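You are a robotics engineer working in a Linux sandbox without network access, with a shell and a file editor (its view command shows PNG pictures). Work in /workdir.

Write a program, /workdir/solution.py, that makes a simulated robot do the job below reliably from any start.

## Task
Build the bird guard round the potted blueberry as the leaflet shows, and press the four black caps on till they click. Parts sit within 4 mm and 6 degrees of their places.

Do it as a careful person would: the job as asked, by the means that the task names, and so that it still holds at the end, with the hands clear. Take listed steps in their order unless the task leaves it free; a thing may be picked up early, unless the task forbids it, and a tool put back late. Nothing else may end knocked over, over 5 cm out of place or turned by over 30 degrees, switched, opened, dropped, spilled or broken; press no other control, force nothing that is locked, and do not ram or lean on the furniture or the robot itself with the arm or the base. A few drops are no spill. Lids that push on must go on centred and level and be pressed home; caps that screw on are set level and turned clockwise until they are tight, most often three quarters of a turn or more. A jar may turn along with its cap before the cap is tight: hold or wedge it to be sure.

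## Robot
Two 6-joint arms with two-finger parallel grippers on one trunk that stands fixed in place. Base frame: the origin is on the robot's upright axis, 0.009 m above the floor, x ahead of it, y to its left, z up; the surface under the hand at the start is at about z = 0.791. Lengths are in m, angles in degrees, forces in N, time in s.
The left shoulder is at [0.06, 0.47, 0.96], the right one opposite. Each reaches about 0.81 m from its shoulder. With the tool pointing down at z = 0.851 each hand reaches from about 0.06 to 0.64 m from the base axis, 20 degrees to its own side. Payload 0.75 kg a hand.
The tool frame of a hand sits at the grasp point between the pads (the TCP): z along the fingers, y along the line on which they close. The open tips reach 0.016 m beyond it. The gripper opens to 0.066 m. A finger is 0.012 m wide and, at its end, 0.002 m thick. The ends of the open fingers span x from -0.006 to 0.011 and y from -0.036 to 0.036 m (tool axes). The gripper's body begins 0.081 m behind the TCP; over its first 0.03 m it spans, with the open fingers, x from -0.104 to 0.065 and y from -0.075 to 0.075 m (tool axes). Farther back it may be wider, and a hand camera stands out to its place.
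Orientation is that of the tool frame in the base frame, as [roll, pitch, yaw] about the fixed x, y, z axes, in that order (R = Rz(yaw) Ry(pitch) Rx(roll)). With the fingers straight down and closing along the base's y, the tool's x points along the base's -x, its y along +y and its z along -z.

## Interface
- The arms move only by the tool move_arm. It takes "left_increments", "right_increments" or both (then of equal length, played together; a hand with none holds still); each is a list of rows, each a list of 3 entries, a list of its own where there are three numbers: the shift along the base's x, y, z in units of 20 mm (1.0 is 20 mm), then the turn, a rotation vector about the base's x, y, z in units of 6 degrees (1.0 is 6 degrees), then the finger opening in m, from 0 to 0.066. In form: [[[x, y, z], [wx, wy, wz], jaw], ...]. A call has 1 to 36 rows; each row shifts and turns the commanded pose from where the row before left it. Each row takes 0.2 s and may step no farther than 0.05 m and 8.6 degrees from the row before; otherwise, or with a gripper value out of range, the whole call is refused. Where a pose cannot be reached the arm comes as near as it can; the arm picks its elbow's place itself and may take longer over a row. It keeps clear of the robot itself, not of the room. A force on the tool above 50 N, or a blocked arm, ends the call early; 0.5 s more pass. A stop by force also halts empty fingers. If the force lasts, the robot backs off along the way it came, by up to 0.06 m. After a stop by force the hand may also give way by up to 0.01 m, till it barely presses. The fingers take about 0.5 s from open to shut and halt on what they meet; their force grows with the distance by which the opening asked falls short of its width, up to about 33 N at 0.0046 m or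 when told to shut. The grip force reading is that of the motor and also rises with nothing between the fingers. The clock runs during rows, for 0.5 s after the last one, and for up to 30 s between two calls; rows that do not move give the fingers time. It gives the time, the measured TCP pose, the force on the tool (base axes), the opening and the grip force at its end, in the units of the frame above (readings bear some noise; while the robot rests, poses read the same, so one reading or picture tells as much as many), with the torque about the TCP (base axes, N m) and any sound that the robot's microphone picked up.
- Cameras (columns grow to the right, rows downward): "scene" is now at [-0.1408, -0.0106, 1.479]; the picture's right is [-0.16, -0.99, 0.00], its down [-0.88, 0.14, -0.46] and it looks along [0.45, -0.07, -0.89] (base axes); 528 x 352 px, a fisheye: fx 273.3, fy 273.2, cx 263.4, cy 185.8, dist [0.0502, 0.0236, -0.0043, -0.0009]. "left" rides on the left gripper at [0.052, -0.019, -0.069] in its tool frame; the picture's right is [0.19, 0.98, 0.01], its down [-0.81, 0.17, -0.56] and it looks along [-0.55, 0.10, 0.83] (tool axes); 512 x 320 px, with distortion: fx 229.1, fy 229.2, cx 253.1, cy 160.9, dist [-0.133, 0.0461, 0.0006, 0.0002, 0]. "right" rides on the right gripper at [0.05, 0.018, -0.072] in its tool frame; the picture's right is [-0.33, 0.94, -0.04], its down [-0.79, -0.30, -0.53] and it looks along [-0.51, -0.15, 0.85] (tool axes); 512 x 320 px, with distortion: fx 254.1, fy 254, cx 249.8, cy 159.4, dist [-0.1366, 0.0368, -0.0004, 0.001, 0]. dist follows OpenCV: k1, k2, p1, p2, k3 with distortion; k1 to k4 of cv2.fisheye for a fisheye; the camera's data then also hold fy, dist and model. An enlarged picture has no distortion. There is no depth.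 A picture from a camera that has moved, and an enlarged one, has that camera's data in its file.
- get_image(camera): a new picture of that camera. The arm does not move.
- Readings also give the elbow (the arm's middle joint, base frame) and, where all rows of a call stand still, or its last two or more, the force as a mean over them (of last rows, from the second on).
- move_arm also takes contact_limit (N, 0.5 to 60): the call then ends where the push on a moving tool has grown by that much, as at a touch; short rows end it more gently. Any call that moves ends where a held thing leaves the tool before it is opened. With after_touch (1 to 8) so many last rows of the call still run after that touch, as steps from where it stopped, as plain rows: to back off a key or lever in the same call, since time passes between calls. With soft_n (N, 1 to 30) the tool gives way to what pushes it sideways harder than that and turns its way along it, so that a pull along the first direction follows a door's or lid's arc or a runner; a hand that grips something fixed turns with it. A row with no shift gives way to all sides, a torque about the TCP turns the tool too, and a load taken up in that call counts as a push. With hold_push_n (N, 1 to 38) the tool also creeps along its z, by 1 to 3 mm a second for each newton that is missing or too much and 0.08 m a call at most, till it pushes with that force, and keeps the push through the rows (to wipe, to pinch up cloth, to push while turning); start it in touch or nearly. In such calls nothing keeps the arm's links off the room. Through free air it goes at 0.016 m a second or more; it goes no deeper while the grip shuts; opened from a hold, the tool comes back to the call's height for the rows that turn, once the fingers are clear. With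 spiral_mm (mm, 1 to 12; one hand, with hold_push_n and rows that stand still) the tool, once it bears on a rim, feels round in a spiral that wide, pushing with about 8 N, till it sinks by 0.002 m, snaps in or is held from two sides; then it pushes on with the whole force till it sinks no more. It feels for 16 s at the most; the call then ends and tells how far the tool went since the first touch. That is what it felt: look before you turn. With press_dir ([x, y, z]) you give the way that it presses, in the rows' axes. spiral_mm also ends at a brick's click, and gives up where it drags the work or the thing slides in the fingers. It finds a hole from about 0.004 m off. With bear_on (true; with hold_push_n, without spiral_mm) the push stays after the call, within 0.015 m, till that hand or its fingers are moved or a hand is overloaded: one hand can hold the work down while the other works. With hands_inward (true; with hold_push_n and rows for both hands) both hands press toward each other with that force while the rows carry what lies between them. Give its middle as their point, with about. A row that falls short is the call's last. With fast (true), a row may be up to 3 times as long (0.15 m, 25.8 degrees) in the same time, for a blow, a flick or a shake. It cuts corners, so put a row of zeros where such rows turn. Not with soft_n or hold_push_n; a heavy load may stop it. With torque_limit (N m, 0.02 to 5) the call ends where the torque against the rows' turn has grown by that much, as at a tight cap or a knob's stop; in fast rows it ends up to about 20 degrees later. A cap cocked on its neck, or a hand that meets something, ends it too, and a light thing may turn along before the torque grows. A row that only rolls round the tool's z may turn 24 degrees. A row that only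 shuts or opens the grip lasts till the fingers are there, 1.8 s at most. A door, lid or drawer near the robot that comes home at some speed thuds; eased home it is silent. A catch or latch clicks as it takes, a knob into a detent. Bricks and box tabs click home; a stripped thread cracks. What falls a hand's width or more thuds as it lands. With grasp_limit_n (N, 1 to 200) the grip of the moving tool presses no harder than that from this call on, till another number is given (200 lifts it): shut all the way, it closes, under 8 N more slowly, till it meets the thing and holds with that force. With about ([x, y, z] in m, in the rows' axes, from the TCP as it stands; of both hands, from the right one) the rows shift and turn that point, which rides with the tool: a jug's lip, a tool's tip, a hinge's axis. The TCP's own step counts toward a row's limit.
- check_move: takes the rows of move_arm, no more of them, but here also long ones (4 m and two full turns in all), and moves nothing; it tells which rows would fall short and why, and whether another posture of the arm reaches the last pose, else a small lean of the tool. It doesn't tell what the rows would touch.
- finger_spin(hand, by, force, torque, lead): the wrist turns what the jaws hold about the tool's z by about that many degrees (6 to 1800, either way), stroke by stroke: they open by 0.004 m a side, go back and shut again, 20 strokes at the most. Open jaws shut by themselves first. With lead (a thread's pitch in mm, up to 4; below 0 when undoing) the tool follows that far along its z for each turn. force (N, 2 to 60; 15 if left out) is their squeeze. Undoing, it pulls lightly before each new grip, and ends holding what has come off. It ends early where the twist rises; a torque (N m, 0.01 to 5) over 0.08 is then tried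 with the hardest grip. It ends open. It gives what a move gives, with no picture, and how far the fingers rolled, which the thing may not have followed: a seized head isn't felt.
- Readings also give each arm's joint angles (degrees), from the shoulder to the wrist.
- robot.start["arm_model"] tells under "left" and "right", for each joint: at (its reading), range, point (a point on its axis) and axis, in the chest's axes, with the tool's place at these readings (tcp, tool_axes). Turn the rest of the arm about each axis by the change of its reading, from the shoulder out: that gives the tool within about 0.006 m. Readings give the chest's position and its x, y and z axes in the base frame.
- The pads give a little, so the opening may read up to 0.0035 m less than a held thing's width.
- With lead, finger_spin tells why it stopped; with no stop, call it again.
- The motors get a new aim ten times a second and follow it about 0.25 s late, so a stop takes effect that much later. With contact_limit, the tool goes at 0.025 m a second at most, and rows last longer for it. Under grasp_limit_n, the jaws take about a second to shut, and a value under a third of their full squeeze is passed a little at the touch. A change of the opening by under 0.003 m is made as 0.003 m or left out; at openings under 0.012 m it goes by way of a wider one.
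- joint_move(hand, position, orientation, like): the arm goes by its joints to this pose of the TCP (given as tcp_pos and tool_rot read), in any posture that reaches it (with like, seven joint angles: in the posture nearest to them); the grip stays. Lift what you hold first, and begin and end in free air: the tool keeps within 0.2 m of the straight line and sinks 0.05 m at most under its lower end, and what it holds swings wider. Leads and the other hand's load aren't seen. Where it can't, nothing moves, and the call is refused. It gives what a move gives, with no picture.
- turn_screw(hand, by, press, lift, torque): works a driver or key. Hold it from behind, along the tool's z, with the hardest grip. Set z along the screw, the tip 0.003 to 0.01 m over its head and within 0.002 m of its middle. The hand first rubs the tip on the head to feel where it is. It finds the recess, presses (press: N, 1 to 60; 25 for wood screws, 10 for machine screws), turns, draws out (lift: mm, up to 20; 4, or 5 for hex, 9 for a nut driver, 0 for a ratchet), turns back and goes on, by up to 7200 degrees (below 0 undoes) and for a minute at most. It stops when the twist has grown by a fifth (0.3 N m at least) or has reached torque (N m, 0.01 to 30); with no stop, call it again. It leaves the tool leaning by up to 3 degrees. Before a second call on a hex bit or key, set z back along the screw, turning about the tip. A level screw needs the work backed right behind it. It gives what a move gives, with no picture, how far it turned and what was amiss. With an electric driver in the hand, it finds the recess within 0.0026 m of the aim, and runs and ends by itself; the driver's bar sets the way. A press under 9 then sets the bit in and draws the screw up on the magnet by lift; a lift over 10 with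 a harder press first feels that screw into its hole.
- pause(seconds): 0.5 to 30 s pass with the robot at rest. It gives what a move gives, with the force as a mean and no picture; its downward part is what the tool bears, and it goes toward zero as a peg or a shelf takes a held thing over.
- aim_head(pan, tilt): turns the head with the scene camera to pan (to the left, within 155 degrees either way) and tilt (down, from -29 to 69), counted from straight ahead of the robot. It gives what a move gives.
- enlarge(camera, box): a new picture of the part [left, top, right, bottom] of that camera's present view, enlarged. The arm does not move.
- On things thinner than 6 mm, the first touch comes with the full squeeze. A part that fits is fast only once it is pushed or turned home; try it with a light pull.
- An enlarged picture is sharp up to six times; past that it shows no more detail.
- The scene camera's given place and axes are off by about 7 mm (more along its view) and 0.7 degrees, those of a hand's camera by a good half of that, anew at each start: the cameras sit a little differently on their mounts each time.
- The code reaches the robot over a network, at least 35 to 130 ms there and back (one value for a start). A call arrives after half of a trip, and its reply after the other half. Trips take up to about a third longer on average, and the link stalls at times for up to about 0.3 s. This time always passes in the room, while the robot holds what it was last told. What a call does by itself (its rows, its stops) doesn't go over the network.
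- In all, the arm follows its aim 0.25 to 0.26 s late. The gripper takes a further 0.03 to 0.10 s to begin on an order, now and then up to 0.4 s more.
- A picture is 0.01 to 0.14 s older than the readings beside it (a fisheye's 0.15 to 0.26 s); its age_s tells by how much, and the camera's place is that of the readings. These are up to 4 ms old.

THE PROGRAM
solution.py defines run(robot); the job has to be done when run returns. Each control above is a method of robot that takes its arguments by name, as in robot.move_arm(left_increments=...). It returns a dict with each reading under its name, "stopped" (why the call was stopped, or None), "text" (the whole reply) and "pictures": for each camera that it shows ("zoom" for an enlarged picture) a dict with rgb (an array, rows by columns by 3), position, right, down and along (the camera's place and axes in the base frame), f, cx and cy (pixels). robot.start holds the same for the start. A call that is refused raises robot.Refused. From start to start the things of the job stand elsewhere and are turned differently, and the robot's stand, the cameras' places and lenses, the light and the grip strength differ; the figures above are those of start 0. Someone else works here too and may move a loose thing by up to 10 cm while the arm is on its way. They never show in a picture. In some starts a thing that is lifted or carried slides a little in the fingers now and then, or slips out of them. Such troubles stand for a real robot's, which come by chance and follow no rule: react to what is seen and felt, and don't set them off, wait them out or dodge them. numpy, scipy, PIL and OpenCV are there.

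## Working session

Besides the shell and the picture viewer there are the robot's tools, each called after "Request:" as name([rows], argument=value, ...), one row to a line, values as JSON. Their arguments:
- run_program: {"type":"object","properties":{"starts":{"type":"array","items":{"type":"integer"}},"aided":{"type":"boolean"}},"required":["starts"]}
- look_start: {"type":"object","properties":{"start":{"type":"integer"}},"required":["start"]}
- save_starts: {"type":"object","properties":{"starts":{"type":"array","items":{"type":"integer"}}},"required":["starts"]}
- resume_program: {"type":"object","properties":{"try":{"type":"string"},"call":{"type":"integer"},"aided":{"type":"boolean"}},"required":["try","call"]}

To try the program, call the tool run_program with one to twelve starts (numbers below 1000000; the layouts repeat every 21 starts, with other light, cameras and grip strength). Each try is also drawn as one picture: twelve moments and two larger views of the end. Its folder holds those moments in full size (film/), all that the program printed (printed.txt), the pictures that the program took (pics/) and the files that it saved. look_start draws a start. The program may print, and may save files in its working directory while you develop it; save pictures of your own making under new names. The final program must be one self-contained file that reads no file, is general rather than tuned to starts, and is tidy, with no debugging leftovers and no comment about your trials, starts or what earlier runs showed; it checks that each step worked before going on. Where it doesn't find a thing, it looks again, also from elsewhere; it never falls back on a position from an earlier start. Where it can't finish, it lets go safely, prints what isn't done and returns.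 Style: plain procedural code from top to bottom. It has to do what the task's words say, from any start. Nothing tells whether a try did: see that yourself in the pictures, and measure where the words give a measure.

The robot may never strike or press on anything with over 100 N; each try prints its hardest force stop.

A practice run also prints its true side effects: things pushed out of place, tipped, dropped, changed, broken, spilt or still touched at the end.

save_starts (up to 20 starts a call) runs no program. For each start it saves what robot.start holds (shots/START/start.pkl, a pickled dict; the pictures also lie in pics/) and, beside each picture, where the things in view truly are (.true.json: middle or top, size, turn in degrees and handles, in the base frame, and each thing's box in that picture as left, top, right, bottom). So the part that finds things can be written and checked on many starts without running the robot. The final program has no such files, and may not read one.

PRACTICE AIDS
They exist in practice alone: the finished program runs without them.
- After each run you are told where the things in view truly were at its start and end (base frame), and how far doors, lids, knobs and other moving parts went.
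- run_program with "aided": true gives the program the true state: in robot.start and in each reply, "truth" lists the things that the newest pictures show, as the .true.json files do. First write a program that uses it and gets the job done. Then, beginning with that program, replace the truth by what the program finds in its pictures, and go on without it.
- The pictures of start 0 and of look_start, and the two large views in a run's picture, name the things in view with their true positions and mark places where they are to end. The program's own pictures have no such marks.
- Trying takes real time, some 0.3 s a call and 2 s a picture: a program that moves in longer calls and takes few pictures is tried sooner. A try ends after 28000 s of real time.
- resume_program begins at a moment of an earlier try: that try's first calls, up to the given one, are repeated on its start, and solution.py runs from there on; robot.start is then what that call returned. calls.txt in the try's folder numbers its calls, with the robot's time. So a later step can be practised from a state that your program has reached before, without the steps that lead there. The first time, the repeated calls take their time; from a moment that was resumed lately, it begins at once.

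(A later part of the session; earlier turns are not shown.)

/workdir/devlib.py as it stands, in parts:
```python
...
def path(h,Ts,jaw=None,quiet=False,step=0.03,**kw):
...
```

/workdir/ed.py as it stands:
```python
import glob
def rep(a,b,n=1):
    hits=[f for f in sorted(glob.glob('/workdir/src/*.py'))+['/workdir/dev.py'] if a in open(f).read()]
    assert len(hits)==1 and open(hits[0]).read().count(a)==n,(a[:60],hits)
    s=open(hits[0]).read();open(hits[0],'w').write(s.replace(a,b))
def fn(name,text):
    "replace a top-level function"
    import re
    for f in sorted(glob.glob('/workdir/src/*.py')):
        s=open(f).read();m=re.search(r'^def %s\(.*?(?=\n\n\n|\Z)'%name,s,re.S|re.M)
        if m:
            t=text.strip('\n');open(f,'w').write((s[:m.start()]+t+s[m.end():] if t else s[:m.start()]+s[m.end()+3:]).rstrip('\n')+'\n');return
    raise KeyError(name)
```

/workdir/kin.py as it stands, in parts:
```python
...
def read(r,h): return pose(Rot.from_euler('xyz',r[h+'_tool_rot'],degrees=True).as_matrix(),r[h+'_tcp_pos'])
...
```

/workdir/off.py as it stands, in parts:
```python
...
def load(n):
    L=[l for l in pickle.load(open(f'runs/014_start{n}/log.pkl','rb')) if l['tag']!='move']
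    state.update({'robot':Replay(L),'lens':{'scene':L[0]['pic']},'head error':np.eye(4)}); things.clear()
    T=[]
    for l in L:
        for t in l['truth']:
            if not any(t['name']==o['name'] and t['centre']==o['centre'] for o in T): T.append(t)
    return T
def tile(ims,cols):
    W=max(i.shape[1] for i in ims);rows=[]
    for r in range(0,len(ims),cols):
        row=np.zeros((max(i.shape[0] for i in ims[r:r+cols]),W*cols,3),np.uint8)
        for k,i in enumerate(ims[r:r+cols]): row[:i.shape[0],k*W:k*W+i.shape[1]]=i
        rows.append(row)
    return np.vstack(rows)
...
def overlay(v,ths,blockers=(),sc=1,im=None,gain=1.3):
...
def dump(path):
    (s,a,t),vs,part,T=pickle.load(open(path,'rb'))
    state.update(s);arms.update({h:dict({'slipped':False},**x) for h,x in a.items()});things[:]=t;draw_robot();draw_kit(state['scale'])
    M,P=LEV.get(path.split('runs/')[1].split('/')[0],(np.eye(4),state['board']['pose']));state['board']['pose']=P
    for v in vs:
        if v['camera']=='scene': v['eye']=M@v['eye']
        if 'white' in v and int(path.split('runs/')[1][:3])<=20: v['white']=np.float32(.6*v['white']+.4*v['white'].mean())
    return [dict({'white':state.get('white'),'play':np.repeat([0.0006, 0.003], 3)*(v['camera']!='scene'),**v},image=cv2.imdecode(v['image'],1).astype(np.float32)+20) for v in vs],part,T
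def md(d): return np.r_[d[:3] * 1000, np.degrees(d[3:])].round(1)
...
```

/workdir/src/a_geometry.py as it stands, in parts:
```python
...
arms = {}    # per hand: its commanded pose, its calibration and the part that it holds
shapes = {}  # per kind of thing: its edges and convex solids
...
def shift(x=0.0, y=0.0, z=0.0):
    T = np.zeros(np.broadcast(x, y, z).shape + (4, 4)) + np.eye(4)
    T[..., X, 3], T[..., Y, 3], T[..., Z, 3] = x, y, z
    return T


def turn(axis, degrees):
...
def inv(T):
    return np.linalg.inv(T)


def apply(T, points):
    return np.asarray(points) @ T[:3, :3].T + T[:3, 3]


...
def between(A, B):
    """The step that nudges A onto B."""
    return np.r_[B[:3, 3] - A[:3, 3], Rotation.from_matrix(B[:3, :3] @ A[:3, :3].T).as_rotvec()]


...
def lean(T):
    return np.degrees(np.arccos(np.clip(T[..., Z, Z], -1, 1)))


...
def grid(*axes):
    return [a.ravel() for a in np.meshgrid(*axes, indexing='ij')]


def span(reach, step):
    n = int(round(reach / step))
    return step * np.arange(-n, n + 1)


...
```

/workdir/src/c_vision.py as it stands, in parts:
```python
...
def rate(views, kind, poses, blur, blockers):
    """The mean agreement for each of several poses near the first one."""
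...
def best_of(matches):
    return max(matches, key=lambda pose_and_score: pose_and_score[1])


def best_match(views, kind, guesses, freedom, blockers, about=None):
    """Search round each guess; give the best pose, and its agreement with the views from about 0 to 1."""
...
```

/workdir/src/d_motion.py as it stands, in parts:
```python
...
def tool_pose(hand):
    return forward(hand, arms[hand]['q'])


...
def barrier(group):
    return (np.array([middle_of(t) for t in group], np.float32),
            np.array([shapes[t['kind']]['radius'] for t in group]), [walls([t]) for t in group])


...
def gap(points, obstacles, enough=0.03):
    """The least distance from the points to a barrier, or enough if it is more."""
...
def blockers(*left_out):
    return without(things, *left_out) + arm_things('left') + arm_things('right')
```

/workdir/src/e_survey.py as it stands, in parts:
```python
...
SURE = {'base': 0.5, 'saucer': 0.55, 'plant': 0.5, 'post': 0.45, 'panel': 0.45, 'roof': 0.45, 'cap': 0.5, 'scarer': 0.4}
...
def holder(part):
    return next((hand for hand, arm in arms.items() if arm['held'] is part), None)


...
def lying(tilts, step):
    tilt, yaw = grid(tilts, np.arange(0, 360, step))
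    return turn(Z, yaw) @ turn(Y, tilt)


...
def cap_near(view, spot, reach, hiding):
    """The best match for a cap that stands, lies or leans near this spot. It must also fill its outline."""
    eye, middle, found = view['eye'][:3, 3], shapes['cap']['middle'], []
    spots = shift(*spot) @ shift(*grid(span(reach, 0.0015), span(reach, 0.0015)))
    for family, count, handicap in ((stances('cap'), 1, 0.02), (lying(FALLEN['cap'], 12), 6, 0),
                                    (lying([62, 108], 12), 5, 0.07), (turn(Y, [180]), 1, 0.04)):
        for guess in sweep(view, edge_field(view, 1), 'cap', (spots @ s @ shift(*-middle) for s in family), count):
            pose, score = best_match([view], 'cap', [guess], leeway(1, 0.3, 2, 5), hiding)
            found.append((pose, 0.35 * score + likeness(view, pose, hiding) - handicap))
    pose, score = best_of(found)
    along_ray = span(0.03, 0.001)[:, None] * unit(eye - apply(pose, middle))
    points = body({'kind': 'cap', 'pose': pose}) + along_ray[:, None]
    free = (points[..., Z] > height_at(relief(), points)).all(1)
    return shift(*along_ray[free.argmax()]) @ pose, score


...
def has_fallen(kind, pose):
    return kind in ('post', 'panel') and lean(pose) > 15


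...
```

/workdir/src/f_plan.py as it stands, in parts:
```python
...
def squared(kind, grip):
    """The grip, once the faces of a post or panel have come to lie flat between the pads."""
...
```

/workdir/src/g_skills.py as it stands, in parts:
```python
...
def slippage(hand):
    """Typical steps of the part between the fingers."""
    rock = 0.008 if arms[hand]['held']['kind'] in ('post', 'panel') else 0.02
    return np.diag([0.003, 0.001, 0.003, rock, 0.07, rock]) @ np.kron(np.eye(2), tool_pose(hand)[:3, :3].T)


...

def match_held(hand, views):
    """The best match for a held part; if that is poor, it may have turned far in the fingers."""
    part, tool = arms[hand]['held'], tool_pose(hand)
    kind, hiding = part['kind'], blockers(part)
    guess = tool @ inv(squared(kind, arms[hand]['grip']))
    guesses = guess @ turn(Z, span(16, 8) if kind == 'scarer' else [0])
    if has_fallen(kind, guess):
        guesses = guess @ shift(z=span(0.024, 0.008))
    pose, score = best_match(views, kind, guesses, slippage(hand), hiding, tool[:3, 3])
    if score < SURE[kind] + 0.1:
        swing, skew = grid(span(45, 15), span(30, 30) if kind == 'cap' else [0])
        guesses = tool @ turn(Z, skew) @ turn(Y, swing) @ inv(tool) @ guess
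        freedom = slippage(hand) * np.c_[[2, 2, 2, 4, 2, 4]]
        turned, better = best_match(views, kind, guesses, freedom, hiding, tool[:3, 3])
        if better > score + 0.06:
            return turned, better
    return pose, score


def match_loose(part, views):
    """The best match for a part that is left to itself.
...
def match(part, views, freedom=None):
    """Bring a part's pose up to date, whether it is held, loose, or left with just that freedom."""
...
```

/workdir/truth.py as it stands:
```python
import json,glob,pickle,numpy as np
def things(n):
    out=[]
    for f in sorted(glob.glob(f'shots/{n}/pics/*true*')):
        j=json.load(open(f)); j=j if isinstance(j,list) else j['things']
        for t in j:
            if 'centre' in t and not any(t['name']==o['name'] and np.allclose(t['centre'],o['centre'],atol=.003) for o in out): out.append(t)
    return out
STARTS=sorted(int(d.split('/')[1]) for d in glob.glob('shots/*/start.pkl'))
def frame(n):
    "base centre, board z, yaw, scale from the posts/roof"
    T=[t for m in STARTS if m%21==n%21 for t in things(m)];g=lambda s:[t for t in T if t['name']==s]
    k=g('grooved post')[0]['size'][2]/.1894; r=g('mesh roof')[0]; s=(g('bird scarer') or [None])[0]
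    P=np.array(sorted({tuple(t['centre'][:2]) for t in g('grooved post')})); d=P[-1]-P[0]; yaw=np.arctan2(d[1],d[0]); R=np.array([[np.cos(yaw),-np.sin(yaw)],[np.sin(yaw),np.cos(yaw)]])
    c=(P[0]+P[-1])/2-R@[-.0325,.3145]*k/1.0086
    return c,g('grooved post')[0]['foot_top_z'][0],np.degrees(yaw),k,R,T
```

```bash
cd /workdir && cat > t96.py <<'EOF'
# held / loose cap regression: python3 t96.py held|loose part tag
exec(open('off.py').read())
mode,half,tag=sys.argv[1],int(sys.argv[2]),sys.argv[3]
exec(os.environ.get('PATCH',''))
fs=[f for r in ('025','026','027','028','037','040') for f in sorted(glob.glob(f'runs/{r}_start*/o/*_cap.pkl'))]
if not os.path.exists('capidx.pkl'):
    I=[]
    for f in fs:
        (s,a,t),vs,part,T=pickle.load(open(f,'rb'));c=[u for u in T if u['name']=='post cap']
        if not c: continue
        m=apply(part['pose'],[0,0,.016]);u=min(c,key=lambda u:np.linalg.norm(m-u['centre']))
        if np.linalg.norm(m-u['centre'])<.025: I.append((f,any(x['held'] is part for x in a.values()),u['tilt'],np.array(u['centre']),lean(part['pose'])))
    pickle.dump(I,open('capidx.pkl','wb'));print(len(I));sys.exit()
I=[i for i in pickle.load(open('capidx.pkl','rb')) if i[1]==(mode=='held')]
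odd=[i for i in I if abs(i[2]-i[4])>10 or (mode=='loose' and not 75<i[2]<90) or '228/o/0533' in i[0]]
I=odd+[i for i in I if not any(i is o for o in odd)][::int(os.environ.get('EVERY',4))]
out=[]
for f,_,tilt,c,l0 in I[half::2]:
    vs,part,T=dump(f);t0=time.time()
    if not vs: continue
    P,s=match_held(holder(part),vs) if mode=='held' else match_loose(part,vs)
    out.append((f[5:-8],tilt,l0,lean(P),s,np.linalg.norm(apply(P,shapes['cap']['middle'])-c),time.time()-t0))
pickle.dump(out,open(f'/tmp/cap_{mode}_{tag}_{half}.pkl','wb'))
EOF
cat > t97.py <<'EOF'
import pickle,sys,numpy as np
mode,tag=sys.argv[1:3]
O=sorted(sum((pickle.load(open(f'/tmp/cap_{mode}_{tag}_{h}.pkl','rb')) for h in (0,1)),[]))
good=[o for o in O if abs(o[1]-o[3])<9 and o[5]<.011]
print(len(O),'good',len(good),'score pct',np.percentile([o[4] for o in good],[0,1,5,25,50]).round(2),'time %.2f'%np.mean([o[6] for o in O]),'lean err',np.percentile([abs(o[1]-o[3]) for o in good],[50,90,99]).round(1))
for o in O:
    if o not in good or o[4]<.5: print(o[0],'true',o[1],'from %.0f to %.0f score %.2f err %.0f'%(o[2],o[3],o[4],o[5]*1000))
EOF
python3 t96.py held 0 a; for m in held loose; do python3 t96.py $m 0 a & python3 t96.py $m 1 a; wait; python3 t97.py $m a; done
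```

```text
773
147 good 131 score pct [0.45 0.48 0.58 0.66 0.71] time 0.90 lean err [0.5 1.8 3.8]
026_start101/o/0571 true 3 from 0 to 2 score 0.45 err 4
026_start87/o/0565 true 1 from 0 to 0 score 0.49 err 2
028_start117/o/0556 true 1 from 0 to 2 score 0.48 err 5
040_start228/o/0533 true 1 from 0 to 2 score 0.48 err 3
040_start229/o/0514 true 13 from 1 to 1 score 0.78 err 3
040_start229/o/0519 true 13 from 0 to 0 score 0.67 err 2
040_start229/o/0524 true 13 from 0 to 1 score 0.68 err 3
040_start233/o/0501 true 158 from 0 to 1 score 0.56 err 11
040_start233/o/0508 true 159 from 1 to 0 score 0.55 err 11
040_start233/o/0513 true 157 from 2 to 2 score 0.59 err 10
040_start233/o/0520 true 160 from 2 to 2 score 0.56 err 11
040_start233/o/0525 true 158 from 0 to 0 score 0.59 err 11
040_start233/o/0534 true 160 from 1 to 1 score 0.61 err 11
040_start233/o/0539 true 159 from 0 to 0 score 0.61 err 10
040_start233/o/0547 true 160 from 1 to 2 score 0.55 err 11
040_start233/o/0551 true 159 from 2 to 1 score 0.58 err 11
040_start233/o/0558 true 162 from 2 to 2 score 0.60 err 11
040_start233/o/0572 true 159 from 0 to 21 score 0.59 err 11
040_start233/o/0586 true 163 from 0 to 2 score 0.49 err 10
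040_start233/o/0599 true 168 from 0 to 34 score 0.60 err 9Traceback (most recent call last):
  File "/workdir/t96.py", line 21, in <module>
    P,s=match_held(holder(part),vs) if mode=='held' else match_loose(part,vs)
                                                         ~~~~~~~~~~~^^^^^^^^^
  File "/workdir/src/g_skills.py", line 52, in match_loose
    others = [cap_near(view, middle_of(part), 0.021, hiding)[0] for view in views]
              ~~~~~~~~^^^^^^^^^^^^^^^^^^^^^^^^^^^^^^^^^^^^^^
  File "/workdir/src/e_survey.py", line 207, in cap_near
    found.append((pose, 0.35 * score + likeness(view, pose, hiding) - handicap))
                                       ~~~~~~~~^^^^^^^^^^^^^^^^^^^^
  File "/workdir/src/e_survey.py", line 66, in likeness
    grey = cv2.remap(colour_mask(view, 'grey'), pixels, None, cv2.INTER_LINEAR).mean() if 'white' in view else 1
                     ~~~~~~~~~~~^^^^^^^^^^^^^^
  File "/workdir/src/e_survey.py", line 16, in colour_mask
    r, g, b = cv2.split(np.log(cv2.blur(view['image'], (3, 3)) / view['white']))
                               ~~~~~~~~~~~~~~~~~~~~~~~~~~~~~~~~^~~~~~~~~~~~~~~
TypeError: unsupported operand type(s) for /: 'float' and 'NoneType'
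Traceback (most recent call last):
  File "/workdir/t96.py", line 21, in <module>
    P,s=match_held(holder(part),vs) if mode=='held' else match_loose(part,vs)
                                                         ~~~~~~~~~~~^^^^^^^^^
  File "/workdir/src/g_skills.py", line 52, in match_loose
    others = [cap_near(view, middle_of(part), 0.021, hiding)[0] for view in views]
              ~~~~~~~~^^^^^^^^^^^^^^^^^^^^^^^^^^^^^^^^^^^^^^
  File "/workdir/src/e_survey.py", line 207, in cap_near
    found.append((pose, 0.35 * score + likeness(view, pose, hiding) - handicap))
                                       ~~~~~~~~^^^^^^^^^^^^^^^^^^^^
  File "/workdir/src/e_survey.py", line 66, in likeness
    grey = cv2.remap(colour_mask(view, 'grey'), pixels, None, cv2.INTER_LINEAR).mean() if 'white' in view else 1
                     ~~~~~~~~~~~^^^^^^^^^^^^^^
  File "/workdir/src/e_survey.py", line 16, in colour_mask
    r, g, b = cv2.split(np.log(cv2.blur(view['image'], (3, 3)) / view['white']))
                               ~~~~~~~~~~~~~~~~~~~~~~~~~~~~~~~~^~~~~~~~~~~~~~~
TypeError: unsupported operand type(s) for /: 'float' and 'NoneType'
Traceback (most recent call last):
  File "/workdir/t97.py", line 3, in <module>
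    O=sorted(sum((pickle.load(open(f'/tmp/cap_{mode}_{tag}_{h}.pkl','rb')) for h in (0,1)),[]))
             ~~~^^^^^^^^^^^^^^^^^^^^^^^^^^^^^^^^^^^^^^^^^^^^^^^^^^^^^^^^^^^^^^^^^^^^^^^^^^^^^^
  File "/workdir/t97.py", line 3, in <genexpr>
    O=sorted(sum((pickle.load(open(f'/tmp/cap_{mode}_{tag}_{h}.pkl','rb')) for h in (0,1)),[]))
                              ~~~~^^^^^^^^^^^^^^^^^^^^^^^^^^^^^^^^^^^^^^^
FileNotFoundError: [Errno 2] No such file or directory: '/tmp/cap_loose_a_0.pkl'
```

```bash
cd /workdir && sed -i "s/dict({'white':state.get('white'),'play'/dict({'play'/" off.py && m=loose && (python3 t96.py $m 0 a & python3 t96.py $m 1 a; wait; python3 t97.py $m a) && cat > /tmp/e5.py <<'EOF'
import sys; sys.path.insert(0,'/workdir')
from ed import *
rep("(lying([62, 108], 12), 5, 0.07), (turn(Y, [180]), 1, 0.04)):","(lying([62, 108], 12), 5, 0.07), (lying([126, 146, 175], 20), 4, 0.06)):")
fn('match_held','''
def match_held(hand, views):
    """The best match for a held part. If that is poor, it may have turned far in the fingers, a cap even over."""
    part, tool = arms[hand]['held'], tool_pose(hand)
    kind, hiding, pads = part['kind'], blockers(part), tool @ shift(0.004, 0, 0.01)
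    guess = tool @ inv(squared(kind, arms[hand]['grip']))
    guesses = guess @ turn(Z, span(16, 8) if kind == 'scarer' else [0])
    if has_fallen(kind, guess):
        guesses = guess @ shift(z=span(0.024, 0.008))
    pose, score = best_match(views, kind, guesses, slippage(hand), hiding, tool[:3, 3])
    if score > SURE[kind] + (0.14 if kind == 'cap' else 0.1):
        return pose, score
    swing, skew = grid(np.arange(0, 360, 24), span(30, 30)) if kind == 'cap' else grid(span(45, 15), [0])
    freedom = slippage(hand) * np.c_[[2, 2, 2, 4, 2, 4]]
    matches = [best_match(views, kind, [turned], freedom, hiding, pads[:3, 3])
               for turned in pads @ turn(Z, skew) @ turn(Y, swing) @ inv(pads) @ guess]
    off_pads = [gap(pads[None, :3, 3], barrier([dict(part, pose=other)])) for other, _ in [*matches, (guess, 0)]]
    matches = [match for match, off in zip(matches, off_pads) if off < max(off_pads[-1], 0) + 0.003]
    return best_of([(pose, score)] + [match for match in matches if match[1] > score + 0.06])
''')
EOF
python3 /tmp/e5.py; for m in held loose; do python3 t96.py $m 0 b & python3 t96.py $m 1 b; wait; python3 t97.py $m b; done
```

```text
77 good 75 score pct [0.55 0.57 0.63 0.72 0.76] time 3.25 lean err [0.9 2.  3.2]
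027_start98/o/0531 true 125 from 83 to 82 score 0.68 err 5
040_start233/o/0489 true 146 from 0 to 8 score 0.45 err 7
147 good 143 score pct [0.45 0.48 0.58 0.66 0.72] time 2.47 lean err [0.5 2.3 5.4]
026_start101/o/0571 true 3 from 0 to 2 score 0.45 err 4
026_start87/o/0565 true 1 from 0 to 0 score 0.49 err 2
028_start117/o/0556 true 1 from 0 to 2 score 0.48 err 5
040_start228/o/0533 true 1 from 0 to 137 score 0.46 err 4
040_start229/o/0514 true 13 from 1 to 1 score 0.78 err 3
040_start229/o/0519 true 13 from 0 to 1 score 0.67 err 2
040_start229/o/0524 true 13 from 0 to 1 score 0.68 err 3
77 good 77 score pct [0.54 0.57 0.64 0.72 0.76] time 3.85 lean err [1.  2.  3.1]
```

```bash
cd /workdir && cat > t98.py <<'EOF'
exec(open('off.py').read())
O=sorted(sum((pickle.load(open(f'/tmp/cap_held_b_{h}.pkl','rb')) for h in (0,1)),[]))
print([(o[0][9:],round(o[4],2)) for o in O if abs(o[2]-o[3])>8])
vs,part,T=dump('runs/040_start228/o/0533_cap.pkl');hand=holder(part);tool=tool_pose(hand);ims=[]
for i in range(6):
    P,s=best_match(vs,'cap',[part['pose']],slippage(hand),blockers(part),tool[:3,3]);print(round(s,2),md(between(part['pose'],P)),[rate([v],'cap',P[None],1,blockers(part)) for v in vs])
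for v in vs:
    P1,s=best_match([v],'cap',[part['pose']]*3,slippage(hand),blockers(part),tool[:3,3]);print(v['camera'],round(s,2),md(between(part['pose'],P1)))
    ims+=[overlay(v,[part],blockers(),2,gain=1.8)[:,:700],overlay(v,[dict(part,pose=P1)],blockers(part),2,gain=1.8)[:,:700]]
cv2.imwrite('v/m.png',tile(ims,2))
EOF
python3 t98.py; sed -n '/^def snap/,/^def outline/p' src/c_vision.py | head -60
```

```text
[('70/o/0500', np.float64(0.62)), ('79/o/0510', np.float64(0.73)), ('90/o/0491', np.float64(0.73)), ('93/o/0488', np.float64(0.71)), ('98/o/0542', np.float64(0.82)), ('202/o/0543', np.float64(0.77)), ('222/o/0577', np.float64(0.74)), ('228/o/0533', np.float64(0.46)), ('233/o/0501', np.float64(0.8)), ('233/o/0508', np.float64(0.72)), ('233/o/0513', np.float64(0.76)), ('233/o/0520', np.float64(0.7)), ('233/o/0525', np.float64(0.74)), ('233/o/0534', np.float64(0.71)), ('233/o/0539', np.float64(0.76)), ('233/o/0547', np.float64(0.7)), ('233/o/0551', np.float64(0.77)), ('233/o/0558', np.float64(0.74)), ('233/o/0572', np.float64(0.78)), ('233/o/0586', np.float64(0.8)), ('233/o/0599', np.float64(0.79))]
0.26 [1.2 0.3 5.2 0.5 0.1 0.1] [array([-0.13]), array([0.51])]
0.26 [ 1.3  0.3  5.2  0.4 -0.   0.1] [array([-0.13]), array([0.5])]
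0.39 [ 1.3  0.4  2.5 -0.7 -1.5  0.2] [array([0.64]), array([0.21])]
0.39 [ 1.2  0.4  2.5 -0.7 -1.5  0.1] [array([0.64]), array([0.21])]
0.39 [ 1.2  0.4  2.5 -0.7 -1.5  0.2] [array([0.64]), array([0.21])]
0.26 [ 1.3  0.2  5.2  0.4 -0.   0.1] [array([-0.13]), array([0.5])]
left 0.76 [-1.2  1.9  1.8  1.1  1.7  0.2]
right 0.53 [ 1.1 -0.7  5.3  0.2  0.2  0. ]
def snap(camera, points, margin=0.015):
    """An enlarged view of these points, or None if they lie outside the camera's picture."""
    lens, eye = state['lens'][camera], camera_pose(camera)
    pixels = lens_pixels(camera, eye, points)
    if len(pixels) < 0.15 * len(points):
        return None
    size = np.array(lens['rgb'].shape[1::-1])
    distance = np.linalg.norm(np.mean(points, 0) - eye[:3, 3])
    half = np.minimum(np.maximum(np.ptp(pixels, axis=0) / 2 + margin * lens['f'] / distance, 40), size / 2)
    return enlarged(camera, np.clip((pixels.min(0) + pixels.max(0)) / 2, half, size - half), half, distance)


def overview():
    """One sharp view of the whole work space, blended from enlarged pictures."""
    lens = state['lens']['scene']
    whole = {'camera': 'scene', 'eye': camera_pose('scene'), 'f': 1200, 'centre': np.array([770, 470]), 'play': 0}
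    total = np.full((940, 1540, 4), 1e-6, np.float32) * np.float32([200, 200, 200, 1])
    for offset in zip(*grid((-102, 0, 102), (-54, 48))):
        tile = enlarged('scene', np.add([lens['cx'], lens['cy']], offset), 58, 1)
        weight = np.outer(*[np.bartlett(n) for n in tile['image'].shape[:2]]).astype(np.float32)
        total += cv2.warpPerspective(np.dstack([tile['image'] * weight[..., None], weight]),
                                     projection(whole)[:, :3] @ inv(projection(tile)[:, :3]), total.shape[1::-1])
    whole['image'] = total[..., :3] / total[..., 3:]
    bench = np.percentile(whole['image'][300:800:4, ::4], 80, axis=(0, 1))
    whole['white'] = np.float32(0.6 * bench + 0.4 * bench.mean())  # some of the bench's tint is its own
    return whole


def projection(view):
    return np.array([[view['f'], 0, view['centre'][X]], [0, view['f'], view['centre'][Y]], [0, 0, 1]]) \
        @ inv(view['eye'])[:3]


def project(view, points):
    P = apply(projection(view), points)
    return P[..., :2] / np.maximum(P[..., 2:], 1e-3)


def framed(view, points):
    pixels = project(view, points)
    return ((pixels > 3) & (pixels < np.array(view['image'].shape[1::-1]) - 4)).all(1) \
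        & (apply(inv(view['eye']), points)[:, Z] > 0.03)


def colours_at(view, pixels):
    return cv2.remap(view['image'], np.float32(pixels), None, cv2.INTER_LINEAR, borderMode=cv2.BORDER_REPLICATE)


# ---------------------------------------------------------------- what a camera should see

def body(thing):
    return apply(thing['pose'], shapes[thing['kind']]['skin'])


def middle_of(thing):
    return apply(thing['pose'], shapes[thing['kind']]['middle'])


def without(group, *left_out):
    return [t for t in group if not any(t is other for other in left_out)]
```

View /workdir/v/m.png

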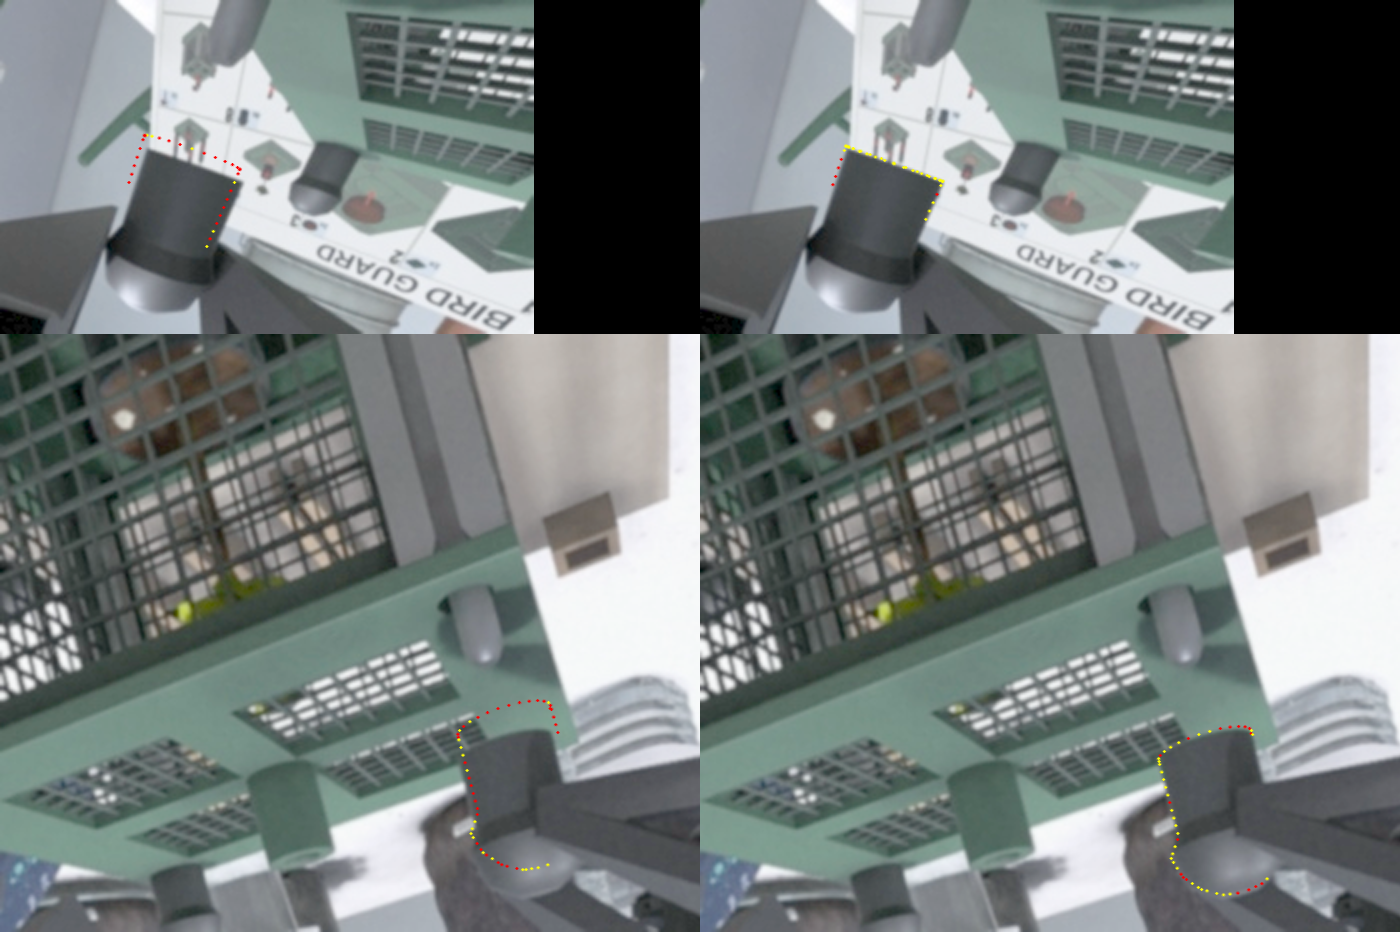

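```bash
cd /workdir && ls && wc -l src/* && cat mk.sh ed.py && grep -n "^def " src/*.py
```

```text
__pycache__
cal4.pkl
calx4.pkl
capf0.pkl
capf1.pkl
capg.pkl
capidx.pkl
capr0.pkl
capr1.pkl
caps_019.pkl
capset0.pkl
capset1.pkl
cl.py
dev.py
devlib.py
drop.py
e.py
ed.py
exp1.py
exp2.py
exp3.py
exp4.py
exp5.py
exp6.py
exp7.py
gb.py
kin.py
lay.py
lev.pkl
lg.sh
mk.sh
mont.py
mot0.py
o1.txt
o2.txt
off.py
old
pics
rg.sh
rs.sh
runs
scarer_views.pkl
sh.py
shots
solution.py
src
start0
t1.py
t10.py
t11.py
t12.py
t12b.py
t13.py
t14.py
t15.py
t16.py
t17.py
t18.py
t19.py
t2.py
t20.py
t21.py
t22.py
t23.py
t24.py
t25.py
t26.py
t27.py
t28.py
t29.py
t3.py
t30.py
t31.py
t32.py
t33.py
t34.py
t35.py
t36.py
t37.py
t38.py
t39.py
t4.py
t40.py
t41.py
t42.py
t43.py
t44.py
t45.py
t46.py
t47.py
t48.py
t49.py
t5.py
t50.py
t51.py
t52.py
t53.py
t54.py
t55.py
t56.py
t57.py
t58.py
t59.py
t6.py
t60.py
t61.py
t62.py
t63.py
t64.py
t65.py
t66.py
t67.py
t68.py
t69.py
t7.py
t70.py
t71.py
t72.py
t73.py
t74.py
t75.py
t76.py
t77.py
t78.py
t79.py
t8.py
t80.py
t81.py
t82.py
t83.py
t84.py
t85.py
t86.py
t87.py
t9.py
t90.py
t91.py
t92.py
t93.py
t94.py
t95.py
t96.py
t97.py
t98.py
tr.py
truth.py
v
vis.py
x_drop.py
x_pouch.py
x_pouch2.py
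   162 src/a_geometry.py
   161 src/b_shapes.py
   305 src/c_vision.py
   281 src/d_motion.py
   438 src/e_survey.py
   366 src/f_plan.py
   443 src/g_skills.py
   188 src/h_main.py
  2344 total
#!/bin/bash
# mk.sh            -> final program;  mk.sh dev < experiment -> with harness
cd /workdir; python3 - <<'PY'
import glob
open('solution.py','w').write('\n\n\n'.join(open(f).read().strip('\n') for f in sorted(glob.glob('src/[a-z]_*.py')))+'\n')
PY
if [ "$1" = dev ]; then cat dev.py >> solution.py; cat >> solution.py; fi
python3 -m py_compile solution.py && wc -l solution.py
import glob
def rep(a,b,n=1):
    hits=[f for f in sorted(glob.glob('/workdir/src/*.py'))+['/workdir/dev.py'] if a in open(f).read()]
    assert len(hits)==1 and open(hits[0]).read().count(a)==n,(a[:60],hits)
    s=open(hits[0]).read();open(hits[0],'w').write(s.replace(a,b))
def fn(name,text):
    "replace a top-level function"
    import re
    for f in sorted(glob.glob('/workdir/src/*.py')):
        s=open(f).read();m=re.search(r'^def %s\(.*?(?=\n\n\n|\Z)'%name,s,re.S|re.M)
        if m:
            t=text.strip('\n');open(f,'w').write((s[:m.start()]+t+s[m.end():] if t else s[:m.start()]+s[m.end()+3:]).rstrip('\n')+'\n');return
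    raise KeyError(name)
src/a_geometry.py:34:def unit(v):
src/a_geometry.py:38:def shift(x=0.0, y=0.0, z=0.0):
src/a_geometry.py:44:def turn(axis, degrees):
src/a_geometry.py:54:def inv(T):
src/a_geometry.py:58:def apply(T, points):
src/a_geometry.py:62:def nudge(T, step):
src/a_geometry.py:70:def between(A, B):
src/a_geometry.py:75:def heading(v):
src/a_geometry.py:79:def lean(T):
src/a_geometry.py:83:def upright(T):
src/a_geometry.py:87:def grid(*axes):
src/a_geometry.py:91:def span(reach, step):
src/a_geometry.py:101:def shoulder(hand):
src/a_geometry.py:105:def links(hand, q):
src/a_geometry.py:115:def forward(hand, q):
src/a_geometry.py:119:def inverse(hand, T):
src/a_geometry.py:138:def strain(q):
src/a_geometry.py:146:def joint_axes(hand, q):
src/a_geometry.py:154:def gravity_torques(hand, q):
src/b_shapes.py:13:def line(a, b, step=5):
src/b_shapes.py:20:def rectangle(x, y, z, half_x, half_y, step=5):
src/b_shapes.py:25:def square(centre, z, half, step=5):
src/b_shapes.py:29:def arc(centre, z, radius, angles):
src/b_shapes.py:34:def circle(centre, z, radius, n):
src/b_shapes.py:38:def fourfold(*edges):
src/b_shapes.py:43:def block(xs, ys, zs):
src/b_shapes.py:47:def lathe(profile, angles=range(0, 360, 30)):
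src/b_shapes.py:51:def skin(hull, step):
src/b_shapes.py:64:def shape(scale, solids, edges=(), profiles=(), step=10):
src/b_shapes.py:76:def draw_kit(scale):
src/b_shapes.py:150:def draw_robot():
src/c_vision.py:3:def given_pose(picture):
src/c_vision.py:10:def camera_pose(camera):
src/c_vision.py:16:def lens_pixels(camera, eye, points):
src/c_vision.py:28:def enlarged(camera, middle, half, distance):
src/c_vision.py:40:def snap(camera, points, margin=0.015):
src/c_vision.py:52:def overview():
src/c_vision.py:68:def projection(view):
src/c_vision.py:73:def project(view, points):
src/c_vision.py:78:def framed(view, points):
src/c_vision.py:84:def colours_at(view, pixels):
src/c_vision.py:90:def body(thing):
src/c_vision.py:94:def middle_of(thing):
src/c_vision.py:98:def without(group, *left_out):
src/c_vision.py:102:def move_group(group, pose):
src/c_vision.py:109:def walls(solid_things, grow=0.0):
src/c_vision.py:118:def hidden(eye, points, blockers, target=None):
src/c_vision.py:135:def contour(profile, eye):
src/c_vision.py:151:def outline(view, kind, pose, blockers=()):
src/c_vision.py:161:def draw_edges(view, pose, edges):
src/c_vision.py:171:def edge_field(view, blur):
src/c_vision.py:186:def agreement(view, field, edges, pose, poses):
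src/c_vision.py:200:def rate(views, kind, poses, blur, blockers):
src/c_vision.py:212:def scatter(poses, freedom, about, count):
src/c_vision.py:220:def home_in(views, kind, pose, freedom, blockers, about):
src/c_vision.py:229:def nearest_edges(view, pixels, normals, reach):
src/c_vision.py:245:def edge_equations(view, thing, blockers, reach):
src/c_vision.py:255:def fit(views, groups, blockers, reaches=(3, 2, 2), expected=None):
src/c_vision.py:286:def best_of(matches):
src/c_vision.py:290:def best_match(views, kind, guesses, freedom, blockers, about=None):
src/c_vision.py:303:def leeway(sideways, upward, tilt, yaw):
src/d_motion.py:9:def friction(hand, q):
src/d_motion.py:14:def reading_error(hand, q):
src/d_motion.py:19:def read_pose(reply, hand):
src/d_motion.py:25:def as_read(hand):
src/d_motion.py:30:def take_readings(reply):
src/d_motion.py:41:def tool_pose(hand):
src/d_motion.py:45:def resting_command(hand):
src/d_motion.py:51:def send(hand, commands, **options):
src/d_motion.py:69:def drive(hand, path, free=True):
src/d_motion.py:87:def straight(hand, poses, step):
src/d_motion.py:100:def glide(hand, *poses, step=0.008):
src/d_motion.py:104:def feel(hand, *poses, step=0.003):
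src/d_motion.py:109:def settle(hand, pose, within, point=(0, 0, 0), height=0.002):
src/d_motion.py:119:def set_jaw(hand, opening, **options):
src/d_motion.py:126:def gripper_things(hand, tool, opening):
src/d_motion.py:132:def arm_things(hand, q=None, opening=None):
src/d_motion.py:138:def cloud(group):
src/d_motion.py:142:def barrier(group):
src/d_motion.py:147:def surroundings(*left_out):
src/d_motion.py:151:def gap(points, obstacles, enough=0.03):
src/d_motion.py:163:def stride(hand, a, b):
src/d_motion.py:170:def levelled(hand, q):
src/d_motion.py:180:def branch(hand, q, toward, boldness):
src/d_motion.py:191:def route(hand, goal):
src/d_motion.py:234:def travel(hand, goal, opening=None):
src/d_motion.py:255:def rest(hand):
src/d_motion.py:260:def viewpoints(hand, target, headings, tilts, distances, rolls=(0,)):
src/d_motion.py:269:def look(points, cameras=('scene', 'left', 'right'), margin=0.015):
src/d_motion.py:280:def blockers(*left_out):
src/e_survey.py:13:def colour_mask(view, colour):
src/e_survey.py:24:def silhouette(view, group):
src/e_survey.py:34:def coloured_field(view, kind, known):
src/e_survey.py:47:def likeness(view, pose, hiding):
src/e_survey.py:70:def patches(batches, size):
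src/e_survey.py:77:def sweep(view, field, kind, batches, count, apart=0.007):
src/e_survey.py:98:def mm(length):
src/e_survey.py:103:def guard():
src/e_survey.py:108:def loose(kind):
src/e_survey.py:112:def holder(part):
src/e_survey.py:116:def relief(trim=2):
src/e_survey.py:126:def cell(points):
src/e_survey.py:130:def height_at(heights, points):
src/e_survey.py:135:def resting(kind, stance, spots, heights):
src/e_survey.py:143:def bench_spots(step):
src/e_survey.py:149:def stances(kind):
src/e_survey.py:154:def lying(tilts, step):
src/e_survey.py:159:def find_base(view):
src/e_survey.py:165:def find_board(view, gauged=None):
src/e_survey.py:185:def cap_spots(view, count):
src/e_survey.py:199:def cap_near(view, spot, reach, hiding):
src/e_survey.py:215:def vacant(kind, pose):
src/e_survey.py:221:def has_room(kind, pose):
src/e_survey.py:227:def credit(kind, pose, score):
src/e_survey.py:233:def find_caps(view, former):
src/e_survey.py:243:def missing(kind):
src/e_survey.py:247:def holder_poses(kind):
src/e_survey.py:252:def stands_at(part, pose):
src/e_survey.py:258:def in_holder(part, pose):
src/e_survey.py:262:def has_fallen(kind, pose):
src/e_survey.py:266:def credible(view, kind, pose, score):
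src/e_survey.py:277:def find_parts(view, kind, former=()):
src/e_survey.py:307:def survey(view):
src/e_survey.py:318:def depth_leeway(pose):
src/e_survey.py:325:def match_standing(views, kind, guess, hiding):
src/e_survey.py:338:def sight_base(hand):
src/e_survey.py:356:def tour(hand, count):
src/e_survey.py:382:def solve_calibration(sightings):
src/e_survey.py:408:def face_board():
src/e_survey.py:420:def calibrate():
src/f_plan.py:12:def pointing(tilt, bearing=0):
src/f_plan.py:17:def square_grips(kind):
src/f_plan.py:46:def grips(part):
src/f_plan.py:68:def squared(kind, grip):
src/f_plan.py:79:def breadth(kind, grip):
src/f_plan.py:87:def jaw_gap(kind, grip):
src/f_plan.py:92:def turned_over(kind, angle):
src/f_plan.py:97:def twins(kind, pose):
src/f_plan.py:105:def drawn_back(kind, tool):
src/f_plan.py:112:def effort(hand, kind, tools, lift):
src/f_plan.py:119:def clearance(moving, points, obstacles):
src/f_plan.py:123:def crowding(hand, kind, pose, grip, lift, points, obstacles):
src/f_plan.py:143:def off_the_floor(hand, tools, opening, heights):
src/f_plan.py:151:def reach_costs(hand, part, grip, poses, lifts, heights):
src/f_plan.py:164:def appraise(hand, part, grip, stops, points, obstacles, heights):
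src/f_plan.py:182:def cheapest(hand, part, choice, stops, limit=HOPELESS + 4):
src/f_plan.py:199:def depth(kind, seat):
src/f_plan.py:204:def seat_stop(kind, seat):
src/f_plan.py:211:def hand_over_plans(hand, part, seat, choice, fetch):
src/f_plan.py:237:def free_spots(part):
src/f_plan.py:246:def put_down_plans(hand, part, seat, choice, fetch):
src/f_plan.py:274:def headroom(part, seat):
src/f_plan.py:282:def strays(kind):
src/f_plan.py:289:def options(hand, part, lift):
src/f_plan.py:296:def plan(parts, seat):
src/f_plan.py:315:def remoteness(point):
src/f_plan.py:319:def raking_plans(hand, panel, cap, radius=0.25):
src/f_plan.py:335:def seats():
src/f_plan.py:347:def best_stand():
src/g_skills.py:8:def likest(kind, pose, wanted):
src/g_skills.py:15:def slippage(hand):
src/g_skills.py:21:def hold(hand, part):
src/g_skills.py:25:def match_held(hand, views):
src/g_skills.py:45:def match_loose(part, views):
src/g_skills.py:68:def match_fallen(part, views):
src/g_skills.py:84:def match(part, views, freedom=None):
src/g_skills.py:103:def bearer(kind, seat):
src/g_skills.py:109:def place(kind, seat):
src/g_skills.py:117:def on_board(pose):
src/g_skills.py:121:def follow_guard(views, *along):
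src/g_skills.py:133:def measure(part, seat):
src/g_skills.py:154:def is_home(part, seat):
src/g_skills.py:159:def sits(part, seat):
src/g_skills.py:177:def watch(hand, part, tilts=(40, 52, 64, 76), descent=0):
src/g_skills.py:206:def nearer_hand(point):
src/g_skills.py:210:def search(kind):
src/g_skills.py:236:def examine_fallen():
src/g_skills.py:257:def gripped(hand):
src/g_skills.py:262:def take(hand, part, grip):
src/g_skills.py:282:def let_go(hand):
src/g_skills.py:289:def lift(hand, height):
src/g_skills.py:293:def move_base():
src/g_skills.py:313:def hand_over(hand, meeting, grip):
src/g_skills.py:322:def put_down(hand, pose):
src/g_skills.py:335:def lay_aside(hand):
src/g_skills.py:345:def rake(hand, swing, cap):
src/g_skills.py:356:def line_up(hand, seat, offset):
src/g_skills.py:373:def way_in(hand, kind, seat):
src/g_skills.py:388:def bear_down(hand, point):
src/g_skills.py:402:def press_home(hand, cap):
src/g_skills.py:417:def seat_part(hand, seat, release):
src/h_main.py:3:def wake(robot):
src/h_main.py:22:def candidates(kind, seat):
src/h_main.py:36:def pick_up(trip, seat):
src/h_main.py:49:def carry_on(parts, seat):
src/h_main.py:65:def advance(kind, seat):
src/h_main.py:74:def inspect_panels():
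src/h_main.py:86:def rack_panels():
src/h_main.py:97:def rake_caps(seat):
src/h_main.py:114:def take_stock():
src/h_main.py:142:def persevere(step, *arguments):
src/h_main.py:155:def leave_off():
src/h_main.py:165:def run(robot):
```

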